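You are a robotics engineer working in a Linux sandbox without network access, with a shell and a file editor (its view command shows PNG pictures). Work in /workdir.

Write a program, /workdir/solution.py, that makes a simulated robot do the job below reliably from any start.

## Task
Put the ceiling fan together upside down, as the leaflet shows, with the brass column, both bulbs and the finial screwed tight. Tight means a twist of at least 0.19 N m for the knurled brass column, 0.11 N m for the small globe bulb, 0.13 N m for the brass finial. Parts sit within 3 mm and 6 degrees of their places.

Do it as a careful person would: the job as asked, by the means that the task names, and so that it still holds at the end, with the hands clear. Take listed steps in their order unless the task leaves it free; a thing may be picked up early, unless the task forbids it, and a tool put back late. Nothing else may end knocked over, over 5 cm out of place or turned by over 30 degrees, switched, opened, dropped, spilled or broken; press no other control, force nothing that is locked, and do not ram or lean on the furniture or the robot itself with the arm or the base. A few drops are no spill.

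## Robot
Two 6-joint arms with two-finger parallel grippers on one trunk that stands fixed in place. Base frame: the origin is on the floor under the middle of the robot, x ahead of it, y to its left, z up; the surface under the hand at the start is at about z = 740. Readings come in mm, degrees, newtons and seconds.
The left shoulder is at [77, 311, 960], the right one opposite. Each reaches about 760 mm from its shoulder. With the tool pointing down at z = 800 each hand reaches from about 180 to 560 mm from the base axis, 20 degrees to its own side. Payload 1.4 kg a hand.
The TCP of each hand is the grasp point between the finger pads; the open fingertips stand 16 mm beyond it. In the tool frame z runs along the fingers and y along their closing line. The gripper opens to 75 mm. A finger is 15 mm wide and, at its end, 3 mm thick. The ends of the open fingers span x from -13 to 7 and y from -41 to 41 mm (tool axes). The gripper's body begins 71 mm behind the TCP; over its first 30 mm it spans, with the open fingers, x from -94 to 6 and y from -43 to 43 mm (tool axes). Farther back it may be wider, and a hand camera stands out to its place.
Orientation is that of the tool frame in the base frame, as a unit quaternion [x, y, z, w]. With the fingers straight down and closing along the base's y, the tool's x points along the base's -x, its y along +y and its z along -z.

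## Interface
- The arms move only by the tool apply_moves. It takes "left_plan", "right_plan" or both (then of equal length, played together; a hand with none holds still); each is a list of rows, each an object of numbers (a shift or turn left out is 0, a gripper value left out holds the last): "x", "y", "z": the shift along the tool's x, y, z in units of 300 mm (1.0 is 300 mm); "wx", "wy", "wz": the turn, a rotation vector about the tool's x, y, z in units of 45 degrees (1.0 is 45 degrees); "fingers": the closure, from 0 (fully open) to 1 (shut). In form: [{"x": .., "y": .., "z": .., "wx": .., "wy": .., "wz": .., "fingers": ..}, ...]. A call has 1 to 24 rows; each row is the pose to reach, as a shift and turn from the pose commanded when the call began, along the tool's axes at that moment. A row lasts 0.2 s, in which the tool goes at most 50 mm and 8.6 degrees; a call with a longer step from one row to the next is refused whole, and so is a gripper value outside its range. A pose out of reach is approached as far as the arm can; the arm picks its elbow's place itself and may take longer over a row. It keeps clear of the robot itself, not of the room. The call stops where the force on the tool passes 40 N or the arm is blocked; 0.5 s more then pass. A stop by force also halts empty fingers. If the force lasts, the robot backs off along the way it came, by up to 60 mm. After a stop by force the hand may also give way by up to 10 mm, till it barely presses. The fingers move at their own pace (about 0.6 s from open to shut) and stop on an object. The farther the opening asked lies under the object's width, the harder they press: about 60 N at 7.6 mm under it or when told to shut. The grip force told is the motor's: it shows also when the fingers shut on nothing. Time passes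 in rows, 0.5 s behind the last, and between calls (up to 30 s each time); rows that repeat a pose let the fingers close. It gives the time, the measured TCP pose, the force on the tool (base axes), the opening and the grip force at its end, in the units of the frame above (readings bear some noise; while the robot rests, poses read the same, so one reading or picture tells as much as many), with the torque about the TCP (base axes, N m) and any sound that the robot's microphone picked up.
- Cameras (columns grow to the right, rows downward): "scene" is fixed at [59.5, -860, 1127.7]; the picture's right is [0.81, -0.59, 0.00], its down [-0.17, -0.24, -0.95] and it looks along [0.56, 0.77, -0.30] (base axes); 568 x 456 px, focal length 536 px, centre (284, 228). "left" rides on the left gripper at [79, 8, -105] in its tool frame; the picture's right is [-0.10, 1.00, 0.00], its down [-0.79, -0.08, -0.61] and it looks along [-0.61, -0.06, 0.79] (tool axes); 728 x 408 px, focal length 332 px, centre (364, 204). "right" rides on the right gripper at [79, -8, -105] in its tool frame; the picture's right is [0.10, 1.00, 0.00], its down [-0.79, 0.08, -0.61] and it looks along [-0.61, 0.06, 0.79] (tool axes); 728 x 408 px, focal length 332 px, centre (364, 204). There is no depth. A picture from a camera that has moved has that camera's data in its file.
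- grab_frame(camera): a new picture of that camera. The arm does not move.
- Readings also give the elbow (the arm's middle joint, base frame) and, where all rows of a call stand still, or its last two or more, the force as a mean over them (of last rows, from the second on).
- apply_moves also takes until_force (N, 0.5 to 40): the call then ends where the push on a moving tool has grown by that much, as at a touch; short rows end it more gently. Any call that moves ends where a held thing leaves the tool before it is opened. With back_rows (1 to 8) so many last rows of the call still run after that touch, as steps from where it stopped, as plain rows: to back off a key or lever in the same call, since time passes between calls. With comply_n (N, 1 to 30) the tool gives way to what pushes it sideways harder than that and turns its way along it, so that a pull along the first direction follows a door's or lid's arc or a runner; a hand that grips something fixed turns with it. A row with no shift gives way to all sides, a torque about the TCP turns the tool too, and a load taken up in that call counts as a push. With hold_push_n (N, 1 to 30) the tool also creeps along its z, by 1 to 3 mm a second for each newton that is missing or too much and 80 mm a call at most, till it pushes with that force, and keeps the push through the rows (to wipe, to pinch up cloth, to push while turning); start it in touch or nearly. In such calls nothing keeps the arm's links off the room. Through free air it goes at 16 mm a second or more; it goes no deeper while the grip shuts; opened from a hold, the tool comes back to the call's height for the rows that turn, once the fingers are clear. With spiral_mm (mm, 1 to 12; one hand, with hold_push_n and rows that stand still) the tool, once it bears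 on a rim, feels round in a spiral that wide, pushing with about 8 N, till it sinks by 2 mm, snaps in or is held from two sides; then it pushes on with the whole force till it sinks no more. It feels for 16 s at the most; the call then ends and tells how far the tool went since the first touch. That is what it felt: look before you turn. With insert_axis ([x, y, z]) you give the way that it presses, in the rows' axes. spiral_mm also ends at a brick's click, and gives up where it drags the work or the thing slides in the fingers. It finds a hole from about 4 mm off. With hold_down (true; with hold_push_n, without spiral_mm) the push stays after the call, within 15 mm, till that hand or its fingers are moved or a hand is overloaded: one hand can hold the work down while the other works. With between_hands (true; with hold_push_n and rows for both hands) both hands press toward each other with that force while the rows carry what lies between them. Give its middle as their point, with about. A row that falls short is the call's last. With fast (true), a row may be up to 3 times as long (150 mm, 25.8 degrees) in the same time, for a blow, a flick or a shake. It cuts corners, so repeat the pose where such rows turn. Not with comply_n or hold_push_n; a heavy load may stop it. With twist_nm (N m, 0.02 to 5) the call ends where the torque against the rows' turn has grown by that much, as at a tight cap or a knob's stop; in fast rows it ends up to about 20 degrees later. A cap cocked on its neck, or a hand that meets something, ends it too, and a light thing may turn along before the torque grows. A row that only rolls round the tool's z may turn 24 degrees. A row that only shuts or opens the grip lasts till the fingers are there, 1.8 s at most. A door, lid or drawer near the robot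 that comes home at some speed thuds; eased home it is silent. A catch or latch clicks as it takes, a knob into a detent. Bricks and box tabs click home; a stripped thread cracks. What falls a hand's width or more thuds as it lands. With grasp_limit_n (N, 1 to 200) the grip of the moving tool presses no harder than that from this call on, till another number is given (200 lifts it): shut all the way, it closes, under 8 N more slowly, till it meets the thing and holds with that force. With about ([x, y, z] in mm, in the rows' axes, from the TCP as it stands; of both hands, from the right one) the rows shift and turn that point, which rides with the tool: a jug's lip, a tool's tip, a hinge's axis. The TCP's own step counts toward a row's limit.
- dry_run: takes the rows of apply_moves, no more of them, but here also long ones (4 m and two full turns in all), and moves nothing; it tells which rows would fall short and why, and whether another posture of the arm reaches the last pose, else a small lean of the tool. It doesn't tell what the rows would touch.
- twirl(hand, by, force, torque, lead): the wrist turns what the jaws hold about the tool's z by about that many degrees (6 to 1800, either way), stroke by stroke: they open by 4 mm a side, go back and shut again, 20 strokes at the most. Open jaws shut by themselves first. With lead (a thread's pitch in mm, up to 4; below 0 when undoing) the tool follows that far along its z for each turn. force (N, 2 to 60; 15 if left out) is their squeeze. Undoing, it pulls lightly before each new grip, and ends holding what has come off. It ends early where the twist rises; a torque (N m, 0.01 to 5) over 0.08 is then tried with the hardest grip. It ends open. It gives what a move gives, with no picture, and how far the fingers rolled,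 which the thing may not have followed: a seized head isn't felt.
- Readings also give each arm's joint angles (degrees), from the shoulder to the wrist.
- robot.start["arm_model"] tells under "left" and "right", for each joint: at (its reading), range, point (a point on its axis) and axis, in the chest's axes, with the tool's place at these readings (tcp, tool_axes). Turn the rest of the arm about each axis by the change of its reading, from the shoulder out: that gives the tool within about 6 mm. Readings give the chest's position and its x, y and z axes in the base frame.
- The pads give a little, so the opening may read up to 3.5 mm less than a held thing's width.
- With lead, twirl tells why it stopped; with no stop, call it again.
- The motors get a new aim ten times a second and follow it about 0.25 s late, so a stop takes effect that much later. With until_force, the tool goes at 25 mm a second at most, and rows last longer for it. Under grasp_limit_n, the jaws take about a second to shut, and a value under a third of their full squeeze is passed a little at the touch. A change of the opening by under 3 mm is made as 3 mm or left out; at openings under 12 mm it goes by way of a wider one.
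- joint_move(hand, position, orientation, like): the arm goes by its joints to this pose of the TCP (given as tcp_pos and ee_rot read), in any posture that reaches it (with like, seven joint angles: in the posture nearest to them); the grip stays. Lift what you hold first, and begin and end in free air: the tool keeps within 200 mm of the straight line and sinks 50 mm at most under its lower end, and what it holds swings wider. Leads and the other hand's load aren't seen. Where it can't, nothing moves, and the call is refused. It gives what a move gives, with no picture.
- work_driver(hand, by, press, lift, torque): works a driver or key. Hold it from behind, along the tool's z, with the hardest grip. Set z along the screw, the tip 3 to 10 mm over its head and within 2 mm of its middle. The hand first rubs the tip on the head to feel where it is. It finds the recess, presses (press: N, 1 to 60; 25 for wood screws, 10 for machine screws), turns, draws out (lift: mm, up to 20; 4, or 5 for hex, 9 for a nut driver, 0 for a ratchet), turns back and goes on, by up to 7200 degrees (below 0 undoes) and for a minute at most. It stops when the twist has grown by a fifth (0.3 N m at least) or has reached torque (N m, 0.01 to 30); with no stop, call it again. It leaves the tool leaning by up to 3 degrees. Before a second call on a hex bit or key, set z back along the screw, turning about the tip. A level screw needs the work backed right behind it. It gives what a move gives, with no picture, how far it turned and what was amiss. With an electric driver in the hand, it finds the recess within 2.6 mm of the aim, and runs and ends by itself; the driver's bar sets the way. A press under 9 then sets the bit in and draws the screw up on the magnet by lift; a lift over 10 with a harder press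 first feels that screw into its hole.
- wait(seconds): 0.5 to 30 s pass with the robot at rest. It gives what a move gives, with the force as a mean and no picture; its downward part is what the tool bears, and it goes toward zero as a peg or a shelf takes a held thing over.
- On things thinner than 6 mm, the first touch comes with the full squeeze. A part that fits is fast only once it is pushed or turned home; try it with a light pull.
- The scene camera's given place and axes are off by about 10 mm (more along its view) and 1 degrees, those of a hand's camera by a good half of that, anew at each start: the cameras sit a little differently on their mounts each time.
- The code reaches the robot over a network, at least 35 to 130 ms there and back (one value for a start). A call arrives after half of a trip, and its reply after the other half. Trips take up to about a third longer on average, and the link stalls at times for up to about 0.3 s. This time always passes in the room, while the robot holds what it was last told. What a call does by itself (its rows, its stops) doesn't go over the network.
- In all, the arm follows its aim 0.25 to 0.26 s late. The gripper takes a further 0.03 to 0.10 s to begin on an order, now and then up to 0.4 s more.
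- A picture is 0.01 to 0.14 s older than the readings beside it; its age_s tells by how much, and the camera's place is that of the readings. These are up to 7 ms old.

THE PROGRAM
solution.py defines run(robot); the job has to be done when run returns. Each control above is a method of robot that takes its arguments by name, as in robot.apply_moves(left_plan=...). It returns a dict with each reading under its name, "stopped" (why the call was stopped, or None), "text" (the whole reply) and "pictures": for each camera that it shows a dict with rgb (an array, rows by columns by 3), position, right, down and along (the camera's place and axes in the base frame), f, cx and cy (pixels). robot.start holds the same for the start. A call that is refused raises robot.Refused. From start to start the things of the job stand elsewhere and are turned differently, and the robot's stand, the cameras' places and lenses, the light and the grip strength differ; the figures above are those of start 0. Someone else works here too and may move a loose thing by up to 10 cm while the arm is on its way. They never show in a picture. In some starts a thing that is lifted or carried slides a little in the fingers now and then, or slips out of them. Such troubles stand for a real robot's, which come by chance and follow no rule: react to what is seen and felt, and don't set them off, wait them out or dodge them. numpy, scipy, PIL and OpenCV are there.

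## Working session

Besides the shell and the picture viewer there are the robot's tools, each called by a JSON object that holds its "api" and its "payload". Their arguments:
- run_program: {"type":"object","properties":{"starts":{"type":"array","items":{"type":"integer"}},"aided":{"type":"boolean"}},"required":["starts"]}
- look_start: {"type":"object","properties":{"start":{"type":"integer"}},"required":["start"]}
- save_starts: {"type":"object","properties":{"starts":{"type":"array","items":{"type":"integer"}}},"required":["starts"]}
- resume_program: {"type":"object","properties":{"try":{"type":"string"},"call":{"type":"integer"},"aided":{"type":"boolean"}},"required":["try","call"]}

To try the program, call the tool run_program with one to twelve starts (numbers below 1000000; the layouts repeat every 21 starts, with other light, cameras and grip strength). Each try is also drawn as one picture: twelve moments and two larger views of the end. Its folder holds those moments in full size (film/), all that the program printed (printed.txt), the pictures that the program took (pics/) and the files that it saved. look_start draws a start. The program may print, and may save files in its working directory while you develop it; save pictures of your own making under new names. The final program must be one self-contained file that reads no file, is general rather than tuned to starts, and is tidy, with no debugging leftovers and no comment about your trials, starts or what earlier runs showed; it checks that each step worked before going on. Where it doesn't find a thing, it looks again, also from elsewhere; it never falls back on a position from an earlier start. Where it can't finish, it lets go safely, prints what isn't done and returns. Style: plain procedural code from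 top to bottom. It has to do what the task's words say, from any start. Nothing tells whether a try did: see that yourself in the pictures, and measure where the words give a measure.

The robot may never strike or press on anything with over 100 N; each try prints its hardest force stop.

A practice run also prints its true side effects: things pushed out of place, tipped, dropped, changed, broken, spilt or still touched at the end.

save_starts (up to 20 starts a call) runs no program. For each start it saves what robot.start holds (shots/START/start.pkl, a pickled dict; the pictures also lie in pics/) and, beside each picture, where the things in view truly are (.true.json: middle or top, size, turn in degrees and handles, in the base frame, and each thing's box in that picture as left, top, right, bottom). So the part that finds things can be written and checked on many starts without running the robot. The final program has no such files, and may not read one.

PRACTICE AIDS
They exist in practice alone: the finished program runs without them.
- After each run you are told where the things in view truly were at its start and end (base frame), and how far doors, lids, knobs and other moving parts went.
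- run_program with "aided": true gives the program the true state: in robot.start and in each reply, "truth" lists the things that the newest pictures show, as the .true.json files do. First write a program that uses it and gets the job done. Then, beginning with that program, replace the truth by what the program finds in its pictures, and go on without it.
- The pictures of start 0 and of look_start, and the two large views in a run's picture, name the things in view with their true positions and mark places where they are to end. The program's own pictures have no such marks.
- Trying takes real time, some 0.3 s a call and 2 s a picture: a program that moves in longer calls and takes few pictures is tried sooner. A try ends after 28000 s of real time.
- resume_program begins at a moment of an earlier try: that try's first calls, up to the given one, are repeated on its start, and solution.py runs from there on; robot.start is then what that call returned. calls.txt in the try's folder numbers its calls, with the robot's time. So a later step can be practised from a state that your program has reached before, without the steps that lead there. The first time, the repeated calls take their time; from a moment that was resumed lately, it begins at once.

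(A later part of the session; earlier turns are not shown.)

```bash
cd /workdir; cat src/k_look.py src/z_run.py
```

```text
# ---------------------------------------------------------------- looking

def look(hand, *names):
    """Learns from a new picture where the fan and these parts are. Returns the fit of the last one."""
    picture = picture_from(hand)
    return [sight(picture, hand, name) for name in ["motor", "board", *job.done, *names]][-1]


def is_loose(name):
    return name in job.frames and job.frames[name][0] == "board"


def lies_on_its_side(name):
    return is_round(name) and job.frames[name][1][2, 2] < 0.7


def forget(name):
    job.last_seen[name] = apply(pose_of_frame(name), middle_of(name))
    del job.frames[name]


def scan(hand, sought=None):
    """Looks in a new picture for every part, and anew for those that have left their places and for the sought one."""
    picture = picture_from(hand)
    for name in ["motor", "board", *NAMES[1:]]:
        if name not in job.frames:
            hunt(picture, hand, name)
        elif name == sought and is_loose(name):
            seek(picture, hand, name)
        elif name == "board" or job.frames[name][0] not in HANDS:
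            seen = sight(picture, hand, name)
            if is_loose(name) and seen.amount > plain_amount(name):
                if seen.share < 0.25 or seen.share < 0.55 and seen.amount > 35 and lies_on_its_side(name):
                    seek(picture, hand, name)


def seek(picture, camera, name):
    """Finds a loose part again, whether or not it has been moved. One that is gone is forgotten."""
    pose = job.frames[name][1]
    if name == "motor":
        kept = job.cov.copy()
        loosen(name, [45, 45, 0, 0, 0, 10])
        if sight(picture, camera, name, 0.5).share < 0.5:
            job.cov = kept
        return
    middle, spread = apply(pose, middle_of(name)), resting_place(name, pose)[2]
    turns = np.arange(0, 360, 30 if lies_on_its_side(name) else 360)
    seen = try_places(picture, camera, name, [("board", turned, spread) for turned in spin(Z, turns, middle) @ pose], 0.05)
    if seen.share < 0.65:
        places = [(*job.frames[name], spread)]
        places += [resting_place(name, other) for other in likely_poses(picture, camera, name)
                   if length(apply(other, middle_of(name)) - middle) < 140]
        seen = try_places(picture, camera, name, places, favour=0.1)
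    if sight(picture, camera, name, 0.35).share < 0.35 and seen.amount > plain_amount(name):
        job.frames[name] = ("board", pose)
        forget(name)


def park(hand):
    """Takes an arm up beside the body, from where its camera overlooks its side of the board."""
    travel(hand, angles_for(hand, tool_pose(np.array([300, 350, 1020]) * mirror(hand), 0, 10)))


def survey():
    """Looks the board over with both hands."""
    for hand in HANDS:
        for point, yaw, pitch in [((340, 130, 1020), -20, 5), ((500, 230, 1020), -10, 25), ((470, 400, 1000), 10, 20)]:
            travel(hand, angles_for(hand, tool_pose(point * mirror(hand), yaw * mirror(hand)[1], pitch)))
            scan(hand)
        park(hand)
        scan(hand)


def find(name):
    """Looks closely at one patch of the table after another till a part is found."""
    spots = apply(pose_of_frame("board"), grid(190, 540, 95)) + 12 * Z
    while name not in job.frames and len(spots):
        spot = spots[length(spots - job.last_seen.get(name, SITE)).argmin()]
        spots = spots[length(spots - spot) > 100]
        hand = HANDS[int(spot[1] < 0)]
        park(other_hand(hand))
        angles = viewpoint(hand, spot + grid(40, 40, 40), lambda eyes: unit(eyes - spot)[:, 2] - length(eyes - spot) / 500,
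                           scene_of(arm=other_hand(hand)), distances=(250, 320, 400), pitches=(0, 15, 35, 50, 65))
        if angles is not None:
            travel(hand, angles)
            scan(hand)
    if name not in job.frames:
        raise Failed("the %s is nowhere to be seen" % name)


def grips(hand, name):
    """Whether the opening is that of the part's width; a bulb may also be held aslant, by globe and neck."""
    return -5 < job.reply[hand + "_opening"] - GRIPS[kind_of(name)].width < (8 if kind_of(name) == "bulb" else 3.5)


def sight_held(picture, camera, name):
    """Learns how a held part sits in the fingers, where it may have slid."""
    hand, hold = job.frames[name]
    loosen(name, [0.3, 0.05, 0.3, 0.1, 0.4, 0.1])
    kept, seen = job.cov.copy(), fit(picture, camera, name)
    lower_down = shift(-3 * tool_of(hand)[2, :3] * [1, 0, 1]) @ hold
    slid = try_places(picture, camera, name, [(hand, lower_down, [7, 0.7, 7, 2, 7, 2])])
    if slid.share < max(0.4, seen.share + (0.18 if camera == hand else 0.05)) or slid.amount < 0.7 * seen.amount:
        job.frames[name], job.cov = (hand, hold), kept
    return sight(picture, camera, name)


def check_hold(hand, name, camera=None):
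    """Makes sure that the hand still holds the part, and looks at the part and the fan."""
    if not grips(hand, name):
        raise Failed("the %s has left the hand" % name)
    camera = camera or hand
    picture = picture_from(camera)
    for part in ["motor", "board", *job.done]:
        sight(picture, camera, part)
    sight_held(picture, camera, name)


def watch(hand, name, pose):
    """Takes a hand to where its camera sees the other one seat a part at this pose, from the side."""
    holder, own = other_hand(hand), SEATS[kind_of(name)]
    mouth = apply(pose, own.tip) + own.entry * Z
    across = unit(pose_of_frame(holder + " camera")[:3, 3] - mouth)
    postures = posture_for(holder, name, seating_stages(name, pose)[:-1])
    swept = [body for angles in postures for body in arm_scene(holder, angles)]

    def score(eyes):
        rays = unit(eyes - mouth)
        return -length(eyes - mouth) / 300 - np.abs(rays @ across) - np.abs(rays[:, 2] - 0.25)

    angles = viewpoint(hand, mouth + np.vstack([grid(8, 8, 16), 8 * Z, 16 * Z]), score, scene_of(arm=holder),
                       distances=(190, 215, 250, 320, 400), pitches=(20, 35, 50, 65, 80, 95), swept=swept)
    if angles is not None:
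        travel(hand, angles)


# ---------------------------------------------------------------- the job
# Far sockets are out of reach, so the motor is turned between the paddles. For each paddle in turn:
# how far the motor has been turned by then, and the bearing of its socket.

PADDLE_TURNS = {"paddle 2": (0, -84), "paddle 1": (90, -84), "paddle 3": (78, 84), "paddle 4": (114, -150)}
LAST_TURN = 139     # brings both lamps within good reach
PATIENCE = 3600     # seconds after which nothing is tried again


def clear_hands():
    """Lays down what the hands hold, and takes them out of the way."""
    for hand in HANDS:
        for name in riders(hand):
            if not grips(hand, name):
                forget(name)
                continue
            rise(hand, Z, 20)
            pose = best_move(name, [hand], inv(job.frames[name][1])[None], [np.ones(1)])[3]
            lay_down(hand, name, job.taken_from if pose is None else pose)
        if job.reply[hand + "_grasp_force"] > 2:
            set_fingers(hand, min(opening_of(hand) + 12, 75))
        if clearance(hand, job.angles[hand], scene_of()) < 12:
            leave(hand)
    for hand in HANDS:
        park(hand)
        scan(hand)


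def persist(step, *arguments):
    """Tries a step again and again, clearing the hands in between, till the same thing has gone wrong too often."""
    troubles = []
    while True:
        try:
            if troubles:
                clear_hands()
            return step(*arguments)
        except Failed as trouble:
            troubles.append(str(trouble))
            if troubles.count(str(trouble)) > 4 or len(troubles) > 14 or job.reply["t"] > PATIENCE:
                raise
            print("Trying again at %.0f s, as %s." % (job.reply["t"], trouble))


def make_ready(name):
    """Moves a part that is in the fan's way, or that could not be taken once the paddles are on."""
    for _ in range(3):
        find(name)
        level(name)
        in_way = gap_of(name, pose_of_frame(name), swept_by_fan(), 10) < 6
        if not in_way and later_comfort(name, pose_of_frame(name)) >= 0.12:
            return
        hand, grasp, pose = plan_move(name)
        if hand is None or not in_way and later_comfort(name, pose) < 0.12:
            return
        take(hand, name, grasp)
        lay_down(hand, name, pose)


def tidy():
    for name in ORDER[4:]:
        persist(make_ready, name)


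def choose_seat(name):
    own, bearing = SEATS[kind_of(name)], heading(pose_of_frame("motor")[:3, 0])
    pose = shift(own.height * Z)
    if name == "pan":
        pose = pose @ spin(Z, -90 * round(bearing / 90))
    if kind_of(name) == "bulb":
        side = np.sign(pose_of_frame("pan")[1, 1]) * (1 if name == "bulb 1" else -1)
        pose = pose @ shift(side * LAMP_AT * Y)
    job.seats[name] = (own.carrier, pose)


def is_seated(name):
    """Whether a part is down in its seat, or on its thread."""
    return (name in job.frames and job.frames[name][0] == job.seats[name][0]
            and (kind_of(name) in THREADS or offset(name)[2] < 2.3))


def put_in(name):
    """Takes a part, if need be by way of a handier spot, and seats it in the fan."""
    score, hand, grasp = best_fitting_grasp(name)
    if score < 0.02:
        move_aside(name)
        score, hand, grasp = best_fitting_grasp(name)
    if hand is None:
        raise Failed("no hand can bring the %s to its seat" % name)
    take(hand, name, grasp)
    score, pose = best_seat_pose(hand, name, inv(job.frames[name][1]))
    if not score:
        raise Failed("the %s sits badly in the hand" % name)
    carry(hand, name, shift(SEATS[kind_of(name)].above * Z) @ pose)
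    watch(other_hand(hand), name, pose)
    check_hold(hand, name, other_hand(hand))
    enter(hand, name, pose)
    if kind_of(name) not in THREADS:
        lower(hand, name)
    let_go(hand, name)
    if not is_seated(name):
        raise Failed("the %s sits too high" % name)


def fit_paddle(name, nominal):
    find(name)
    if not is_seated(name):
        shove(best_stand(name, nominal))
        put_in(name)


def fit_paddles():
    choose_site()
    bearing = heading(pose_of_frame("motor")[:3, 0])
    first = bearing + wrap(PADDLE_TURNS["paddle 2"][1] - 45 - bearing, 90)
    for name, (turned, bearing) in PADDLE_TURNS.items():
        socket = 45 + 90 * round((bearing - first - turned - 45) / 90)
        job.seats[name] = ("motor", spin(Z, socket) @ shift(SOCKET_AT, 0, SEATS["paddle"].height))
        tidy()
        persist(fit_paddle, name, job.site @ spin(Z, first + turned))
        job.done.append(name)
    tidy()
    persist(shove, job.site @ spin(Z, first + LAST_TURN))


def fit_part(name):
    find(name)
    if not is_seated(name):
        put_in(name)
    if kind_of(name) in THREADS:
        screw_tight(name)


def sort_bulbs():
    """Makes the bulb that lies farther to the left the first, which goes into the left lamp."""
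    if pose_of_frame("bulb 1")[1, 3] < pose_of_frame("bulb 2")[1, 3]:
        for table in (job.frames, job.slots):
            table["bulb 1"], table["bulb 2"] = table["bulb 2"], table["bulb 1"]


def begin(robot):
    job.robot, job.done, job.shunned, job.seats, job.last_seen, job.aims = robot, [], [], {}, {}, {}
    job.more_lead, job.berth = {hand: np.zeros((2, 6)) for hand in HANDS}, 78
    begin_tracking(robot.start)
    for hand in HANDS:
        aim_at_rest(hand)


def run(robot):
    begin(robot)
    try:
        persist(survey)
        for name in NAMES:
            persist(find, name)
        sort_bulbs()
        fit_paddles()
        for name in ORDER[4:]:
            choose_seat(name)
            persist(fit_part, name)
            job.done.append(name)
    except Failed as trouble:
        print("Stopped, as %s. Not done: %s." % (trouble, ", ".join(name for name in ORDER if name not in job.done)))
    try:
        persist(clear_hands)
    except Failed as trouble:
        print("The hands are not clear, as %s." % trouble)
```

```bash
cd /workdir; cat src/j_plan.py src/h_move.py
```

```text
# ---------------------------------------------------------------- choosing grasps and places
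# A grasp is a pose of the tool in the part's frame. For each kind: the point gripped, where that lies between the
# pads, the part's width there, the squeeze, the step between like grasps round it, and the hand's pitches, best first.
# A seat is a place in the fan: its height on the part that carries it, how far above that the hole is entered,
# how deep the part then sinks freely, how far above it the way down begins, the point of the part that enters,
# how far off that may be, and the play of the seated part.
# A thread has its tight twist, the squeeze and the greatest step of turn for that, how far above the grip's point
# it is tightened, how far below that it is rolled, and how far one rolling sinks it.

def grip(point, pad, width, opening, squeeze, step, pitches):
    return SimpleNamespace(point=point, pad=np.array(pad), width=width, opening=opening, squeeze=squeeze,
                           step=step, pitches=pitches)


def seat(carrier, height, entry, depth, above, tip, slack, play):
    return SimpleNamespace(carrier=carrier, height=height, entry=entry, depth=depth, above=above, tip=tip * Z,
                           slack=slack, play=np.repeat(play, [2, 1, 2, 1]))


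def thread(tight, squeeze, step, above, below, advance):
    return SimpleNamespace(tight=tight, squeeze=squeeze, step=step, above=above, below=below, advance=advance)


GRIPS = dict(motor=grip(125 * Z, (-4, 0, 3), 12, 40, 200, 90, (44, 52, 36, 60)),
             paddle=grip(26 * X + 8 * Z, (-3, 0, 6), 17, 38, 200, 180, (-12, -16, -8, -20, -4, 0, 6, 13, 20)),
             cover=grip(26 * Z, (-3, 0, 6), 54, 72, 60, 15, (48, 54, 42, 36, 60)),
             pan=grip(18.5 * Z, (-3, 0, 5), 32, 48, 60, 90, (48, 52, 44, 56, 38)),
             column=grip(34 * Z, (-3, 0, 8), 24, 46, 60, 15, (48, 54, 42, 60, 66, 72, 78)),
             bulb=grip(38.6 * Z, (-2, 0, 4), 32, 46, 40, 15, (58, 64, 52, 70, 46)),
             shade=grip(99.5 * Z, (-1, 0, 8), 38, 60, 60, 15, (60, 64, 56, 68, 50)),
             washer=grip(8.8 * Z, (0, 0, 11), 34, 52, 30, 15, (46, 50, 42, 38)),
             finial=grip(11 * Z, (-1, 0, 9), 24, 42, 40, 15, (68, 62, 74, 56, 50)))
SEATS = dict(paddle=seat("motor", SOCKET_TOP + 0.8, 20.2, 20, 45, -21, 0.7, (2, 3, 2.5, 3)),
             cover=seat("motor", COLLAR_TOP, 71.4, 71, 100, 0, 1.5, (1, 0.4, 0.3, 1)),
             pan=seat("motor", 134.4, 37.6, 37, 65, 0, 0.8, (0.3, 0.4, 0.4, 2)),
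             column=seat("motor", 160.3, 11.7, 2.2, 40, 0, 0.8, (0.4, 1, 0.5, 1)),
             bulb=seat("pan", 11.2, 13.2, 6.6, 38, 1, 1, (0.6, 1.5, 1, 1)),
             shade=seat("column", -22.8, 36, 36, 140, 88, 0.5, (0.4, 0.7, 1.5, 1)),
             washer=seat("column", 81.3, 19.6, 19, 45, 0, 0.7, (0.8, 0.7, 1, 1)),
             finial=seat("column", 90.2, 10.7, 4, 35, 0, 0.8, (0.4, 1, 1, 1)))
THREADS = dict(column=thread(0.19, 200, 8, 0, 9, 1.1), bulb=thread(0.11, 45, 3, 0, 8, 1.8),
               finial=thread(0.13, 200, 8, 3.5, 2, 0.9))
ORDER = ["paddle 1", "paddle 2", "paddle 3", "paddle 4", "cover", "pan", "column", "bulb 1", "bulb 2", "shade",
         "washer", "finial"]
LIFTS = np.array([0, 25, 55])
STROKE = 21.0                           # how far a finger slides along a part that it rolls
SWING = 22.0                            # how far a hand swings round a part that it grips and turns
SITE = np.array([478, 0, FELT])         # where both arms can work round the fan's axis


def is_round(name):
    return GRIPS[kind_of(name)].step < 90


def level(name):
    """Turns a round part's frame about its axis, so that its x points down, or ahead if it stands."""
    axes = pose_of_frame(name)[:3, :3]
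    if is_round(name):
        parent, pose = job.frames[name]
        job.frames[name] = (parent, pose @ spin(Z, heading((X if axes[2, 2] > 0.9 else -Z) @ axes)))


def as_gripped(name, pose):
    """The pose in which a part is gripped. Level jaws roll a paddle that lies aslant upright as they shut."""
    roll = np.degrees(np.arctan2(pose[2, 1], pose[2, 2]))
    return pose @ spin(X, -roll, GRIPS["paddle"].point) if kind_of(name) == "paddle" else pose


def fitting_grasps(name):
    """The grasps with which a part can be put into the fan, and the merit of each."""
    own = GRIPS[kind_of(name)]
    yaw, rank = (a.ravel() for a in np.meshgrid(np.arange(0, 360, own.step), range(len(own.pitches))))
    return tool_pose(own.point, yaw, np.array(own.pitches)[rank]) @ shift(-own.pad), 0.88 ** rank


def moving_grasps(name):
    """The grasps with which a part can be moved to another spot, and the merit of each."""
    own, pose, (grasps, merit) = GRIPS[kind_of(name)], pose_of_frame(name), fitting_grasps(name)
    if not is_round(name):
        return grasps, merit
    hands = [(pitch, 0, own.pad, 1) for pitch in (0, 15, 30, 42, 50)]
    if kind_of(name) == "bulb":
        hands += [(pitch, roll, np.array([3, 0, depth]), 0.65 - depth / 30) for depth in (6, 9, 12)
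                  for pitch, roll in ((52, 0), (55, 0), (57, 15), (57, -15), (59, 25), (59, -25))]
    grasps, merits = [grasps], [0.8 * merit]
    for pitch, roll, pad, worth in hands:
        tools = tool_pose(apply(pose, own.point), heading(pose[:3, 1]) + np.arange(0, 360, 10), pitch)
        more = inv(pose) @ tools @ spin(Z, roll) @ shift(-pad)
        askew = np.degrees(np.arcsin(np.abs(more[:, 2, 1]).clip(0, 1)))
        keep = askew < (70 if kind_of(name) == "bulb" else 12)
        grasps.append(more[keep])
        merits.append(worth * np.interp(askew[keep], [0, 30, 45, 55, 70], [1, 0.75, 0.3, 0.06, 0.01]))
    return np.vstack(grasps), np.concatenate(merits)


def retreat(tools):
    """The way along which a tool comes to a grasp and leaves it."""
    return unit(Z - 0.7 * tools[..., :3, 2])


def grasp_comfort(hand, name, pose, grasps, scene=None):
    """How well the open hand gets to each grasp of a part at this pose; a straight wrist and level jaws are best."""
    tools, scene = as_gripped(name, pose) @ grasps, scene_of([name]) if scene is None else scene
    stages = shift(np.multiply.outer(LIFTS, retreat(tools))) @ tools
    merit = (1 - np.abs(joint_angles(hand, tools)[:, 4:]).sum(1) / 500) * (1 - np.abs(tools[:, 2, 1]))
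    return merit * comfort(hand, stages, scene, [body_of(name, pose)], GRIPS[kind_of(name)].opening)


def comfort_at_fan(hand, name, stages):
    fan = ["motor", *job.done]
    return comfort(hand, stages, scene_of([name, *fan]), [body_of(part) for part in fan], GRIPS[kind_of(name)].width + 12)


def seat_poses(name):
    """The poses in which a part may sit in its seat, in the base frame."""
    carrier, pose = job.seats[name]
    return pose_of_frame(carrier) @ pose @ spin(Z, np.arange(0, 360, dict(paddle=360, pan=180).get(kind_of(name), 10)))


def seating_stages(name, poses):
    """The poses that a part passes through on its way into a seat, from the last to the first."""
    own = SEATS[kind_of(name)]
    steps = shift(np.outer([own.entry - own.depth, own.entry, own.above + 10], Z))
    steps = [steps[0] @ spin(Z, -SWING), *steps] if kind_of(name) in THREADS else steps
    return np.array([poses @ step for step in steps])


def best_seat_pose(hand, name, grasp):
    """The comfort and the pose of the best way to seat a part that is held with this grasp."""
    poses = seat_poses(name)
    wrist = np.abs(joint_angles(hand, poses @ grasp)[:, 4:]).sum(1)
    scores = comfort_at_fan(hand, name, seating_stages(name, poses) @ grasp) * (1 - wrist / 400)
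    return scores.max(), poses[scores.argmax()]


def best_fitting_grasp(name):
    """The score, hand and grasp with which a part is best taken from where it is and seated."""
    level(name)
    grasps, merit = fitting_grasps(name)
    best = (0, None, None)
    for hand in HANDS:
        scores = merit * grasp_comfort(hand, name, pose_of_frame(name), grasps)
        for k in np.argsort(-scores)[:12]:
            if scores[k] > best[0]:
                found = (scores[k] * best_seat_pose(hand, name, grasps[k])[0], hand, grasps[k])
                best = max(best, found, key=lambda plan: plan[0])
    return best


def fan_at(pose, paddles=(-125, -35, 55, 145)):
    """The motor with paddles in these sockets, as a scene."""
    sockets = spin(Z, list(paddles)) @ shift(SOCKET_AT, 0, SOCKET_TOP) if len(paddles) else []
    return [(SHAPES["motor"], pose)] + [(SHAPES["paddle"], pose @ socket) for socket in sockets]


def swept_by_fan():
    """What the motor and its paddles will yet pass through, as a scene."""
    if all(name in job.done for name in ORDER[:4]):
        return []
    way = [body for pose in straight(pose_of_frame("motor"), job.site, 25) for body in fan_at(pose, ())]
    return way + fan_at(job.site, (-150, -137, -125, *range(-95, 146, 15)))


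def later_comfort(name, pose):
    """How well a part at this pose can be taken when its turn comes."""
    gone = ["motor", *ORDER[:ORDER.index(name) + 1]]
    scene = scene_of([name]) if kind_of(name) == "paddle" else scene_of(gone) + fan_at(job.site)
    grasps, merit = fitting_grasps(name)
    return max((merit * grasp_comfort(hand, name, pose, grasps, scene)).max() for hand in HANDS)


def gap_of(name, poses, scene, reach):
    return gaps(apply(np.reshape(poses, (-1, 4, 4)), skin_of(SHAPES[kind_of(name)])), scene, reach)


def free_poses(hand, name):
    """Poses in which a part could be laid on the felt near an arm, the roomiest first."""
    board = pose_of_frame("board")
    size = 45 if kind_of(name) == "paddle" else length(skin_of(SHAPES[kind_of(name)])[:, :2]).max()
    spots = apply(board, grid(200 - size, 480 - size, 20))
    out = length((spots - SHOULDERS[hand])[:, :2])
    able = (out > 270) & (out < 480 + 2 * size) & (length(spots - apply(pose_of_frame(name), middle_of(name))) > 30)
    spots, out = spots[able], out[able]
    scene = scene_of([name]) + swept_by_fan() + job.shunned
    room = gaps(spots[:, None] + np.outer([8, 22, 50, 85], Z), scene, size + 60) - size
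    poses = []
    for _ in range(7 if len(spots) else 0):
        k = np.argmax(room - np.abs(out - 380) / 8)
        if room[k] > 15:
            yaws = heading(spots[k] - SHOULDERS[hand]) + np.array([0, 30, -30, 60, -60, 90, -90, 135, -135, 180])
            poses += [pose for rest, _ in RESTS[kind_of(name)] for pose in shift(spots[k]) @ spin(Z, yaws) @ rest]
        room[length(spots - spots[k]) < 45] = -np.inf
    poses = np.reshape(poses, (-1, 4, 4))
    if not len(poses):
        return poses
    on_board = (np.abs(apply(inv(board) @ poses, skin_of(SHAPES[kind_of(name)]))[..., :2]) < [240, 515]).all((1, 2))
    return poses[on_board & (gap_of(name, poses, scene, 10) >= 10)]


def best_move(name, hands, grasps, merits):
    """The score, hand, grasp and new pose with which a part is best laid down for later.

    The merits tell for each hand how good each grasp is to begin with.
    """
    best = (0, None, None, None)
    for hand, merit in zip(hands, merits):
        good = np.argsort(-merit)[:16]
        for pose in free_poses(hand, name) if merit.max() > best[0] else []:
            scores = merit[good] * grasp_comfort(hand, name, pose, grasps[good])
            if scores.max() > best[0]:
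                found = (scores.max() * (0.02 + later_comfort(name, pose)), hand, grasps[good[scores.argmax()]], pose)
                best = max(best, found, key=lambda plan: plan[0])
            if best[0] > 0.5 * merit.max():
                break
    return best


def choose_site():
    """Where to stand the motor: near the best spot and, if it can be, clear of the other parts."""
    spots = SITE + grid(45, 30, 3)
    costs = length(spots - SITE)
    costs[length(spots - apply(pose_of_frame("board"), DOWEL)) < 88] = np.inf
    for name in NAMES[1:]:
        costs += 12 * (gap_of(name, shift(-spots) @ pose_of_frame(name), fan_at(np.eye(4), ()), 20) < 9)
    job.site = shift(spots[costs.argmin()])


def best_stand(name, nominal):
    """The motor's pose, near the nominal one, in which a paddle is best put into its socket."""
    shifts, turns = grid(36, 36, 12), np.arange(-12, 13, 4)
    poses = (shift(shifts)[:, None] @ nominal @ spin(Z, turns)).reshape(-1, 4, 4)
    scores, (grasps, merit) = np.zeros(len(poses)), fitting_grasps(name)
    stages = shift(np.outer([0, SEATS["paddle"].above + 10], Z))[:, None] @ poses @ job.seats[name][1]
    for hand in HANDS:
        ease = leeway(angles_for(hand, stages[:, :, None] @ grasps)).min(0).clip(0, 14)
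        scores = np.maximum(scores, (ease * merit * grasp_comfort(hand, name, pose_of_frame(name), grasps)).max(1))
    scores = (scores + 0.01) * (1 - length(shifts)[:, None] / 150 - np.abs(turns) / 100).ravel()
    scores[length(poses[:, :3, 3] - apply(pose_of_frame("board"), DOWEL)) < 88] = 0
    others = [part for part in NAMES[1:] if is_loose(part) and part != name]
    sockets = [heading(job.seats[part][1][:3, 3]) for part in job.done]
    for k in np.argsort(-scores)[:40]:
        way = [body for pose in straight(pose_of_frame("motor"), poses[k], 20) for body in fan_at(pose, sockets)]
        way += fan_at(poses[k], [heading(job.seats[name][1][:3, 3])])
        if all(gap_of(part, pose_of_frame(part), way, 10) > 6 for part in others):
            return poses[k]
    return nominal


def best_shove(goal):
    """The hand and the grasp that take the motor farthest toward a pose, and how far along the way that is."""
    now, (grasps, merit) = pose_of_frame("motor"), fitting_grasps("motor")
    way, best = straight(now, goal, 12), (0, None, None, None)
    for hand in HANDS:
        scores = merit * grasp_comfort(hand, "motor", now, grasps)
        eased = np.minimum.accumulate(leeway(angles_for(hand, way[:, None] @ grasps)), 0) > 6
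        gains = eased.mean(0) ** 2 * np.sqrt(scores)
        k = gains.argmax()
        if gains[k] > best[0]:
            best = (gains[k], hand, grasps[k], way[eased[:, k].sum() - 1])
    return best[1:]


def best_turning_grasp(name):
    """The hand and the grasp that have most room to roll a part down its thread, and the grasp to tighten it."""
    own, (grasps, merit) = THREADS[kind_of(name)], fitting_grasps(name)
    grasps = shift(own.above * Z) @ grasps
    ahead = shift(unit(grasps[:, :3, 2] * [1, 1, 0]) * STROKE - own.below * Z)
    best = (0, None, None, None)
    for hand in HANDS:
        wrist = np.abs(joint_angles(hand, pose_of_frame(name) @ grasps)[:, 4:]).sum(1)
        for back in (0, SWING):
            stages = [pose @ step @ grasps for pose in (pose_of_frame(name), seat_pose(name))
                      for step in (ahead, spin(Z, back), spin(Z, back - SWING))]
            scores = np.sqrt(merit) * comfort_at_fan(hand, name, stages) * (1 - wrist / 250 - back / 200)
            found = (scores.max(), hand, grasps[scores.argmax()], spin(Z, back) @ grasps[scores.argmax()])
            best = max(best, found, key=lambda plan: plan[0])
    if best[1] is None:
        raise Failed("no hand has room to turn the %s" % name)
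    return best[1:]


# ---------------------------------------------------------------- moving the soft arms
# A joint is a spring with friction, so its aim has to lead the wanted angle: by the friction
# in the direction of motion, by its speed, and by the torque that it is to give.

STIFFNESS = np.array([1.4, 1.4, 1.4, 0.175, 0.175, 0.175])      # N m per degree
FRICTION = np.array([0.5, 0.05, 0.3, 0.65, 0.62, 0.6])          # degrees
LOAD_FRICTION = np.array([0, 0.155, 0.13, 0.15, 0.15, 0])       # degrees per N m
SAG = np.array([0, -0.15, -0.2, 0.1, 0, 0])                     # degrees
LEAD = np.array([0.06, 0.06, 0.06, 0.18, 0.2, 0.2])             # seconds
ROW = 0.2                                                       # seconds


def tool_of(hand):
    return pose_of_frame(hand)


def aim_at_rest(hand):
    """Makes the commanded pose known again, by commanding the one that the hand has."""
    pose = link_poses(hand, job.angles[hand])[6]
    job.aims[hand] = pose
    try:
        take_readings(job.robot.joint_move(hand=hand, position=pose[:3, 3].tolist(),
                                           orientation=Rotation.from_matrix(pose[:3, :3]).as_quat().tolist()))
    except job.robot.Refused:
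        pass


def play(hand, aims, **options):
    """Sends joint aims as rows, adding rows where a step would be too long."""
    poses = [job.aims[hand]]
    for pose in link_poses(hand, np.clip(aims, LOWEST - [0, 0, 7, 0, 0, 0], HIGHEST))[:, 6]:
        step = six_of(inv(poses[-1]) @ pose)
        count = int(max(length(step[:3]) / 48, length(step[3:]) / 8.3)) + 1
        poses += [poses[-1] @ nudge(step * k / count) for k in range(1, count)] + [pose]
    for first in range(1, len(poses), 24):
        rows = six_of(inv(poses[first - 1]) @ np.array(poses[first:first + 24])) / [300, 300, 300, 45, 45, 45]
        plan = [dict(zip(("x", "y", "z", "wx", "wy", "wz"), row)) for row in rows.tolist()]
        take_readings(job.robot.apply_moves(**{hand + "_plan": plan}, **options))
        job.aims[hand] = poses[first + len(plan) - 1]
        if job.reply["stopped"] or "out of reach" in job.reply["text"]:
            reason = job.reply["stopped"] or "it fell short of its aim"
            job.berth += 10 * ("other arm" in job.reply["text"])
            aim_at_rest(hand)
            raise Failed("the %s arm was stopped: %s" % (hand, reason))


def drive(hand, angles, push=0 * Z, twist=0.0, free=True):
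    """Takes the joints through one posture a row, pressing with a force and a twist about the vertical.

    It leaves them at rest. After a free move it learns how much more lead each joint needs hereabouts.
    """
    moves = np.diff(np.vstack([job.angles[hand], angles]), axis=0)
    sides, run = np.sign(moves.round(3)) * (np.abs(moves).sum(0) > 0.15), np.abs(moves[0])
    for k in range(1, len(sides)):
        sides[k] = np.where(sides[k], sides[k], sides[k - 1])
        run = np.abs(moves[k]) + run * (sides[k] == sides[k - 1])
    more = job.more_lead[hand] * np.exp(-np.abs(angles - job.angles[hand]) / 30)[:, None]
    poses = link_poses(hand, angles)
    torques = joint_torques(poses, poses[:, 6, :3, 3], push[..., None, :], twist * Z) - load_torques(hand, poses)
    resting = angles + torques / STIFFNESS + SAG + more.mean(1)
    friction = FRICTION + LOAD_FRICTION * np.abs(weight_torques(hand, angles)) + (more[:, 1] - more[:, 0]) / 2
    moving = resting + friction * sides
    speeds = (moves + np.vstack([moves[1:], np.zeros(6)])) / 2 / ROW
    job.more_lead[hand] = more[-1]
    play(hand, np.vstack([moving + LEAD * speeds, moving[-1], moving[-1], resting[-1]]))
    if free:
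        short = (angles[-1] - job.angles[hand]).clip(-0.7, 0.7) * (run > 0.55)
        more[-1, (sides[-1] > 0) * 1, range(6)] += short * [0.6, 0.7, 0.7, 0.4, 0.4, 0.5]
        job.more_lead[hand] = more[-1].clip(-1, 1)


def follow(hand, path, pace=1.0, **options):
    """Moves through a path of postures, easing in and out."""
    corners = np.vstack([job.angles[hand], path])
    path = np.vstack([corners[0]] + [between(a, b, 2.0) for a, b in zip(corners, corners[1:])])
    tools = link_poses(hand, path)[:, 6]
    steps = six_of(inv(tools[:-1]) @ tools[1:])
    rows = np.maximum.reduce([length(steps[:, :3]) / 34, length(steps[:, 3:]) / 6.5, np.abs(np.diff(path, axis=0)).max(1) / 8])
    gone = np.r_[0, np.cumsum(rows + 1e-6)] / pace
    count = int(gone[-1]) + 2
    speed = np.minimum(np.minimum(np.arange(count) + 0.7, np.arange(count)[::-1] + 0.5) / 2, 1)
    marks = np.cumsum(speed) / speed.sum() * gone[-1]
    drive(hand, np.array([np.interp(marks, gone, joint) for joint in path.T]).T, **options)


def settle(hand, goal, joints=(0, 1, 2, 3, 4, 5)):
    """Backs these joints off and brings them to a nearby goal from above, the same way each time."""
    chosen = np.isin(range(6), joints)
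    backs = np.outer([0.8, 1, 1, 0.55, 0.2, 0], [0.6, 0.8, 0.8, 1.2, 1.1, 1.1])
    drive(hand, np.where(chosen, goal - backs, job.angles[hand]))


def slide(hand, tool, pace=0.5, **options):
    """Moves the tool straight to a pose."""
    follow(hand, angles_for(hand, straight(tool_of(hand), tool)), pace, **options)


def travel(hand, angles):
    if np.abs(angles - job.angles[hand]).max() > 0.5:
        follow(hand, route(hand, angles), free=False)


def pause(seconds=0.5):
    take_readings(job.robot.wait(seconds=seconds))


def set_fingers(hand, opening, squeeze=200):
    take_readings(job.robot.apply_moves(**{hand + "_plan": [dict(fingers=1 - opening / 75)]}, grasp_limit_n=squeeze))


def picture_from(hand):
    return prepare(job.robot.grab_frame(camera=hand)["pictures"][hand])


def viewpoint(hand, target, score, scene, distances, pitches, swept=()):
    """A posture from which the hand's camera has a free view of the target points, and that scores well."""
    middle = target.mean(0)
    yaw, pitch, distance = (a.ravel() for a in np.meshgrid(
        heading(middle - SHOULDERS[hand]) + np.arange(-90, 91, 15), pitches, distances))
    tools = tool_pose(0 * Z, yaw, pitch)
    eyes = middle - rotate(tools, [-0.37, 0, 0.93]) * distance[:, None]
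    tools[:, :3, 3] = eyes - rotate(tools, job.frames[hand + " camera"][1][:3, 3])
    angles = angles_for(hand, tools)
    scores = score(eyes) - np.abs(angles - job.angles[hand]).max(1) / 400
    order = np.flatnonzero(leeway(angles) > 4)
    best = (-np.inf, None)
    for k in order[np.argsort(-scores[order])]:
        if scores[k] > best[0] and clearance(hand, angles[k], [*scene, *swept]) >= 25:
            behind = np.zeros(len(target), bool)
            for shape, pose in scene:
                behind |= hidden(apply(inv(pose), target), apply(inv(pose), eyes[k]), shape, -0.5)
            best = max(best, (scores[k] - 2 * behind.mean(), angles[k]), key=lambda pair: pair[0])
    return best[1]
```

```bash
cd /workdir; cat src/i_find.py src/f_track.py src/e_kin.py
```

```text
# ---------------------------------------------------------------- finding the parts
# Tints are brightness, red over green and green over blue, as logarithms against the felt's. Each kind of part
# has a spot with the tints that it may show there, and ways to rest, each with the headings to try.

TINTS = dict(felt=(0, 0, 0), shadow=(-0.5, 0.04, 0.03), white=(0.12, -0.07, -0.13), black=(-1.1, -0.06, -0.14),
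             red=(-0.5, 0.16, -0.14), amber=(0.1, 0.17, 0.36), brass=(-0.55, 0.26, 1.0))
SPOTS = dict(motor=(130 * Z, "black"), pan=(3 * Z + 28 * X, "white"), cover=(10 * Z - 42 * X, "white"),
             shade=(50 * Z, "amber"), column=(28 * Z, "brass"), paddle=(170 * X, "red white"),
             washer=(6 * Z - 10 * X, "black"), bulb=(38.6 * Z, "white"), finial=(9 * Z, "brass"))
RESTS = dict(motor=[(np.eye(4), range(0, 90, 15))], pan=[(np.eye(4), range(0, 180, 20))],
             cover=[(np.eye(4), [0])], shade=[(np.eye(4), [0])], washer=[(np.eye(4), [0])],
             column=[(np.eye(4), [0]), (shift(12.05 * Z) @ spin(Y, 90) @ shift(-28 * Z), range(0, 360, 15))],
             bulb=[(shift(16 * Z) @ spin(Y, 74) @ shift(-38.6 * Z), range(0, 360, 20))],
             finial=[(np.eye(4), [0]), (shift(12 * Z) @ spin(Y, 90) @ shift(-9 * Z), range(0, 360, 20))],
             paddle=[(shift(5 * Z) @ spin(Y, 4) @ spin(X, -11) @ shift(-170 * X), range(0, 360, 5))])
STANDS = [shift(-200.3, y, 24.4) @ spin(Y, 3) for y in (-450, -325, 325, 450)]
NAMES = ["motor", "shade", "pan", "cover", "column", "paddle 1", "paddle 2", "paddle 3", "paddle 4",
         "washer", "finial", "bulb 1", "bulb 2"]


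def grid(half_x, half_y, step):
    x, y = np.meshgrid(np.arange(-half_x, half_x + 1, step), np.arange(-half_y, half_y + 1, step))
    return np.c_[x.ravel(), y.ravel(), np.zeros(x.size)]


def tints_at(picture, points, blinds):
    """The tints at these points in the camera's frame, and which of the points are in plain view."""
    pixels = project(picture, points)
    shown = inside(picture, pixels) & (points[:, 2] > 25)
    for shape, pose, margin in blinds:
        shown[shown] = ~hidden(apply(inv(pose), points[shown]), inv(pose)[:3, 3], shape, margin)
    columns, rows = np.round(pixels * shown[:, None]).astype(int).T
    return np.log(picture["rgb"][rows, columns] + 4) @ [[0.5, 1, 0], [0.5, -1, 1], [0, 0, -1]], shown


def resting_place(name, pose):
    """A part's place on the board. On the felt its height and tilt are known; over the edge or beside it, less so."""
    extent = np.abs(apply(pose, skin_of(SHAPES[kind_of(name)]))).max(0)
    if name == "motor":
        return "board", pose, [30, 30, 0.2, 0.1, 0.1, 8]
    if kind_of(name) == "paddle":
        return "board", pose, [6, 6, 5, 6, 6, 4]
    if extent[0] > 241 or extent[1] > 516:
        return "board", shift(-4 * Z) @ pose, [6, 6, 4, 14, 14, 10]
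    tilt = 0.2 if pose[2, 2] > 0.999 else 1.5
    return "board", pose, [6, 6, 0.3, tilt, tilt, 10]


def unclaimed(name, spots):
    """Which spots on the board may be a paddle's own: those of no other one, and at first only on its stand's side."""
    free = (spots[:, 1] * STANDS[int(name[-1]) - 1][1, 3] > 0) | (name in job.last_seen)
    for other, stand in zip(ORDER, STANDS):
        pose = inv(pose_of_frame("board")) @ pose_of_frame(other) if other in job.frames else stand
        free &= (other == name) | (length((spots - apply(pose, SPOTS["paddle"][0]))[:, :2]) > 50)
    return free


def likely_poses(picture, camera, name):
    """Resting poses on the board at which the picture shows the tint and the lines of a part, the best first."""
    back = inv(pose_of_frame(camera + " camera"))
    board = back @ pose_of_frame("board")
    blinds = [(shape, back @ pose, margin + 3) for shape, pose, margin in blinds_for(camera, name)]
    tints, shown = tints_at(picture, apply(board, grid(230, 500, 20)), blinds)
    if shown.sum() < 10:
        return []
    palette = np.median(tints[shown], 0) + np.array(list(TINTS.values()))
    (spot, own), found = SPOTS[kind_of(name)], []
    for rest, headings in RESTS[kind_of(name)]:
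        points = grid(252, 620, 4) - 24 * X + Z * apply(rest, spot)[2]
        seen, height = apply(board, points), inv(board)[2, 3]
        tints, shown = tints_at(picture, seen * height / max(height - points[0, 2], 1), blinds)
        nearest = np.array(list(TINTS))[length((tints[:, None] - palette) * [0.25, 1, 1]).argmin(1)]
        points = points[shown & np.isin(nearest, own.split()) & (length(seen) < 650)]
        points = points[unclaimed(name, points)] if kind_of(name) == "paddle" else points
        tiles = np.unique(points // 90, axis=0, return_inverse=True)[1].ravel()
        for tile in np.flatnonzero(np.bincount(tiles) > 2):
            for turned in spin(Z, list(headings)) @ rest:
                poses = shift(points[tiles == tile] - apply(turned, spot)) @ turned
                lines = visible_lines(picture, SHAPES[kind_of(name)], board @ poses[len(poses) // 2], [])
                if lines["weights"].sum() > 8:
                    some = {key: values[::1 + len(values) // 50] for key, values in lines.items()}
                    scores = (overlap(picture, some, board @ poses, 2.5) - 0.3) * np.sqrt(lines["weights"].sum())
                    found.append((scores.max(), poses[scores.argmax()]))
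    return [pose for _, pose in sorted(found, key=lambda pair: -pair[0])[:10]]


def plain_amount(name):
    """How much of a part's lines has to be in view to tell whether it is there."""
    return 16 if WEIGHTS.get(kind_of(name), 20) < 0.5 else 40


def hunt(picture, camera, name):
    """Searches a picture for a part whose place is not known. A paddle is sought in its stand first.

    A part that was lost over its seat may also be in it.
    """
    if kind_of(name) == "paddle":
        attach(name, "board", STANDS[int(name[-1]) - 1], [1.5, 1.5, 1, 2, 1.5, 2])
        seen = fit(picture, camera, name)
        if seen.share > 0.4 and seen.amount > 50:
            return sight(picture, camera, name)
        del job.frames[name]
        if seen.amount < 50:
            return seen
    places = [resting_place(name, pose) for pose in likely_poses(picture, camera, name)]
    if name in job.seats and name in job.last_seen:
        carrier, pose = job.seats[name]
        if length((job.last_seen[name] - apply(pose_of_frame(carrier) @ pose, middle_of(name)))[:2]) < 25:
            places.append((carrier, shift(2 * Z) @ pose, SEATS[kind_of(name)].play + [0, 0, 3, 0, 0, 0]))
    if places:
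        seen = try_places(picture, camera, name, places)
        if seen.share > 0.42 and seen.amount > plain_amount(name):
            return sight(picture, camera, name)
        del job.frames[name]
        return seen


# ---------------------------------------------------------------- keeping track
# One Kalman filter holds the errors of both arms, of the cameras' mounts and of every part's pose.
# Each frame rides on a parent: the world, a hand or another part. Its error is a nudge about its
# middle along the parent's axes. An arm's errors are, per joint, an offset, a flex under load
# and a play that changes as it moves, and then a shift and a tilt of its shoulder.

ARM_MEAN = np.r_[np.zeros(6), [0, 0.02, 0.04, 0.5, 1.2, 0.3], np.zeros(11)]
PLAY = np.array([0.06, 0.06, 0.08, 0.15, 0.15, 0.15])
ARM_SPREAD = np.r_[[0.5, 0.6, 0.6, 3, 1.5, 2], [0.01, 0.04, 0.08, 0.3, 0.7, 0.5], PLAY, [8, 6, 6, 0.2, 0.4]]


def reserve(name, spread):
    """Gives a name its share of the filter, with errors that are independent of all others."""
    if name not in job.slots:
        job.slots[name] = slice(len(job.cov), len(job.cov) + len(spread))
        job.cov = np.pad(job.cov, (0, len(spread)))
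    slot = job.slots[name]
    job.cov[slot] = job.cov[:, slot] = 0
    job.cov[slot, slot] = np.diag(np.square(spread))


def attach(name, parent, pose, spread):
    """Says where a frame is on its parent, and how far off that may be."""
    job.frames[name] = (parent, pose)
    reserve(name, spread)


def loosen(name, spread):
    """Allows for a frame having moved by about so much."""
    slot = job.slots[name]
    job.cov[slot, slot] += np.diag(np.square(spread))


def middle_of(name):
    return MIDDLES.get(kind_of(name), 0 * Z)


def parts():
    return [name for name in job.frames if kind_of(name) in SHAPES]


def riders(parent):
    return [name for name in parts() if job.frames[name][0] == parent]


def load_torques(hand, poses):
    """The joint torques from the weight of what the hand holds."""
    torques = 0 * poses[..., :6, 0, 0]
    for name in riders(hand):
        point = apply(poses[..., 6, :, :] @ job.frames[name][1], middle_of(name))
        torques = torques + joint_torques(poses, point, -WEIGHTS[kind_of(name)] * Z)
    return torques


def weight_torques(hand, angles):
    """The joint torques from the weight of the arm and its load."""
    poses = link_poses(hand, angles)
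    return (load_torques(hand, poses) + joint_torques(poses, apply(poses[..., 6, :, :], [-35, 0, -120]), -9 * Z)
            + joint_torques(poses, poses[..., 3, :3, 3], -12 * Z) * [1, 1, 1, 0, 0, 0])


def angle_errors(hand, angles):
    offsets, flex, play = job.errors[hand][:18].reshape(3, 6)
    return offsets + flex * weight_torques(hand, angles) + play


def base_error(hand):
    return nudge(np.r_[job.errors[hand][18:], 0], SHOULDERS[hand])


def true_links(hand, angles):
    """Where the links truly are when the joints read these angles."""
    return base_error(hand) @ link_poses(hand, angles + angle_errors(hand, angles))


def angles_for(hand, tool):
    """What the joints have to read for the tool to be truly at this pose."""
    angles = joint_angles(hand, inv(base_error(hand)) @ tool)
    return angles - angle_errors(hand, angles - job.errors[hand][:6])


def twist_map(pose):
    """Turns a small nudge along a pose's axes and about its origin into one in the base frame."""
    axes = pose[:3, :3]
    return np.block([[axes, np.radians(np.cross(pose[:3, 3], axes.T)).T], [0 * axes, axes]])


def pose_of_frame(name):
    if name in HANDS:
        return true_links(name, job.angles[name])[6]
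    if name == "world":
        return np.eye(4)
    if name not in job.frames:
        raise Failed("the %s is not where it was" % name)
    return pose_of_frame(job.frames[name][0]) @ job.frames[name][1]


def rates_of(name):
    """How a frame moves with each error in the filter."""
    if name == "world":
        return np.zeros((6, len(job.cov)))
    if name in HANDS:
        poses, rates = true_links(name, job.angles[name]), rates_of("world")
        twists = np.c_[np.radians(np.cross(poses[:6, :3, 3], joint_axes(poses))), joint_axes(poses)].T
        flexes, base = twists * weight_torques(name, job.angles[name]), twist_map(shift(SHOULDERS[name]))
        rates[:, job.slots[name]] = np.c_[twists, flexes, twists, base[:, :5]]
        return rates
    parent, pose = job.frames[name]
    rates = rates_of(parent)
    rates[:, job.slots[name]] = twist_map(pose_of_frame(parent) @ shift(apply(pose, middle_of(name))))
    return rates


def correct(errors):
    for hand in HANDS:
        job.errors[hand] = job.errors[hand] + errors[job.slots[hand]]
    for name, (parent, pose) in job.frames.items():
        job.frames[name] = (parent, nudge(errors[job.slots[name]], apply(pose, middle_of(name))) @ pose)


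def take_readings(reply):
    """Notes a reply's readings. The finely read TCP sharpens the rounded angles."""
    job.reply = reply
    for hand in HANDS:
        read = np.delete(reply[hand + "_joint angles"], 2) - [0, 0, 0, 0, 90, 0]
        angles = read * ([-1, 1, 1, 1, -1, -1] if hand == "left" else 1)
        poses = link_poses(hand, angles)
        rates = np.radians(np.cross(joint_axes(poses), poses[6, :3, 3] - poses[:6, :3, 3]))
        angles += rates @ np.linalg.solve(rates.T @ rates + np.eye(3), reply[hand + "_tcp_pos"] - poses[6, :3, 3])
        kept = np.exp(-max(0, np.abs(angles - job.angles.get(hand, angles)).max() - 0.2) / 12)
        play = job.slots[hand].start + np.arange(12, 18)
        job.errors[hand][12:18] *= kept
        job.cov[play] *= kept
        job.cov[:, play] *= kept
        job.cov[play, play] += (1 - kept ** 2) * PLAY ** 2
        job.angles[hand] = angles


def opening_of(hand):
    return int(round(job.reply[hand + "_opening"]))


def bodies_of(hand, opening=None):
    """The shapes that move with an arm, each with the number of its link and its pose on that link."""
    gripper = gripper_shape(opening_of(hand) if opening is None else int(opening))
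    return ([(shape, link, np.eye(4)) for link, shape in [*ARM_SHAPES.items(), (6, WRISTS[hand]), (6, gripper)]]
            + [(SHAPES[kind_of(name)], 6, job.frames[name][1]) for name in riders(hand)])


def arm_shapes(hand):
    links = true_links(hand, job.angles[hand])
    return [(shape, links[link] @ pose) for shape, link, pose in bodies_of(hand)[:5]]


def blinds_for(camera, name):
    """What may hide a part from a camera, in the base frame."""
    blinds = [(SHAPES[kind_of(other)], pose_of_frame(other), -0.4) for other in parts() if other != name]
    for hand in HANDS:
        blinds += [(*arm_shapes(hand)[4], 1.0)] if hand == camera else [(*body, 2.0) for body in arm_shapes(hand)]
    return blinds


def view_of(camera, name):
    """A part's shape, its pose and its blinds, in the camera's frame. A hand's name means its fingers."""
    back = inv(pose_of_frame(camera + " camera"))
    if name in HANDS:
        return finger_outline(name, opening_of(name)), back @ pose_of_frame(name), []
    blinds = [(shape, back @ pose, margin) for shape, pose, margin in blinds_for(camera, name)]
    return SHAPES[kind_of(name)], back @ pose_of_frame(name), blinds


def fit(picture, camera, name):
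    """Fits a part to the picture within what is known of its place, and learns nothing yet."""
    shape, pose, blinds = view_of(camera, name)
    middle = apply(pose, middle_of(name))
    rates = inv(twist_map(pose_of_frame(camera + " camera") @ shift(middle)))
    rates = rates @ (rates_of(name) - rates_of(camera + " camera"))
    ray, far = unit(middle), length(middle)
    prior = rates @ job.cov @ rates.T + np.diag([(0.0006 * far) ** 2] * 3 + [0.25 ** 2] * 3)
    prior[:3, :3] += np.outer(ray, ray) * (0.005 * far) ** 2
    six, posterior, amount, share = align(picture, shape, pose, middle, prior, blinds)
    return SimpleNamespace(six=six, gain=job.cov @ rates.T @ inv(prior), narrowed=prior - posterior, amount=amount,
                           share=share, evidence=amount * (share - 0.3) - six @ inv(prior) @ six / 8)


def sight(picture, camera, name, enough=0.4):
    """Looks for a part about where it should be, and learns from it if it is there."""
    for attempt in range(2):
        seen = fit(picture, camera, name)
        if seen.share < enough:
            break
        correct(seen.gain @ seen.six)
        if attempt or max(length(seen.six[:3]) / 8, length(seen.six[3:]) / 4) < 1:
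            job.cov = job.cov - seen.gain @ seen.narrowed @ seen.gain.T
            job.cov = (job.cov + job.cov.T) / 2
            break
    return seen


def try_places(picture, camera, name, places, favour=0.0):
    """Attaches a part at that (parent, pose, spread) which fits the picture best, and returns the fit.

    The first place is favoured by a share of its lines.
    """
    fits = []
    for place in places:
        attach(name, *place)
        fits.append(fit(picture, camera, name))
    best = int(np.argmax([seen.evidence + favour * seen.amount * (seen is fits[0]) for seen in fits]))
    attach(name, *places[best])
    return fits[best]


def begin_tracking(start):
    job.slots, job.frames, job.angles, job.cov = {}, {}, {}, np.zeros((0, 0))
    job.errors = {hand: ARM_MEAN.copy() for hand in HANDS}
    for hand in HANDS:
        reserve(hand, ARM_SPREAD)
        attach(hand + " camera", hand, nominal_mount(hand), [5, 4, 6, 0.45, 0.45, 0.45])
    attach("board", "world", shift(560, -25, FELT), [45, 45, 0.01, 0.001, 0.001, 2])
    take_readings(start)
    for hand in HANDS:
        sight(prepare(start["pictures"][hand]), hand, hand)


# ---------------------------------------------------------------- the arms' joints
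# Both arms are alike. Each link has an offset and an axis; the fifth angle counts from straight ahead.

HANDS = ("left", "right")
SHOULDERS = dict(left=np.array([60.0, 300, 960]), right=np.array([60.0, -300, 960]))
LINKS = [(0 * X, Z), (20 * X, Y), (264 * Z, Y), (245 * Z - 60 * X, Y), (74.2 * Z, X), (0 * X, Z)]
TOOL = np.array([44, 0, 166.1])
LOWEST, HIGHEST = np.array([-120, -88, 22, -88, -88, -118]), np.array([120, 118, 175, 88, 88, 118])


def link_poses(hand, angles):
    """The poses of the six links and the tool."""
    poses = [shift(SHOULDERS[hand])]
    for k, (offset, axis) in enumerate(LINKS):
        poses.append(poses[-1] @ shift(offset) @ spin(axis, angles[..., k]))
    return np.stack(poses[1:] + [poses[-1] @ shift(TOOL)], -3)


def joint_angles(hand, tool):
    """The angles that give this pose of the tool; out of reach, the elbow comes out straight."""
    wrist = apply(tool, -TOOL) - SHOULDERS[hand]
    swing = heading(wrist)
    axes = spin(Z, -swing) @ tool
    lean = np.arctan2(axes[..., 0, 2], axes[..., 2, 2])
    out = length(wrist[..., :2]) - 20 - 74.2 * np.sin(lean)
    up = wrist[..., 2] - 74.2 * np.cos(lean)
    upper, fore = 264, np.hypot(60, 245)
    elbow = np.arccos(np.clip((out ** 2 + up ** 2 - upper ** 2 - fore ** 2) / (2 * upper * fore), -1, 1))
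    shoulder = np.arctan2(out, up) - np.arctan2(fore * np.sin(elbow), upper + fore * np.cos(elbow))
    elbow = elbow + np.arctan2(60, 245)
    angles = [np.radians(swing), shoulder, elbow, lean - shoulder - elbow,
              -np.arcsin(np.clip(axes[..., 1, 2], -1, 1)), np.arctan2(axes[..., 1, 0], axes[..., 1, 1])]
    return wrap(np.degrees(np.stack(angles, -1)))


def joint_axes(poses):
    return np.stack([rotate(poses[..., k, :, :], axis) for k, (_, axis) in enumerate(LINKS)], -2)


def joint_torques(poses, point, force, moment=0 * Z):
    """What a force (N) at a point and a moment (N m) come to at each joint."""
    levers = (np.asarray(point)[..., None, :] - poses[..., :6, :3, 3]) / 1000
    return (joint_axes(poses) * (np.cross(levers, force) + moment)).sum(-1)
```

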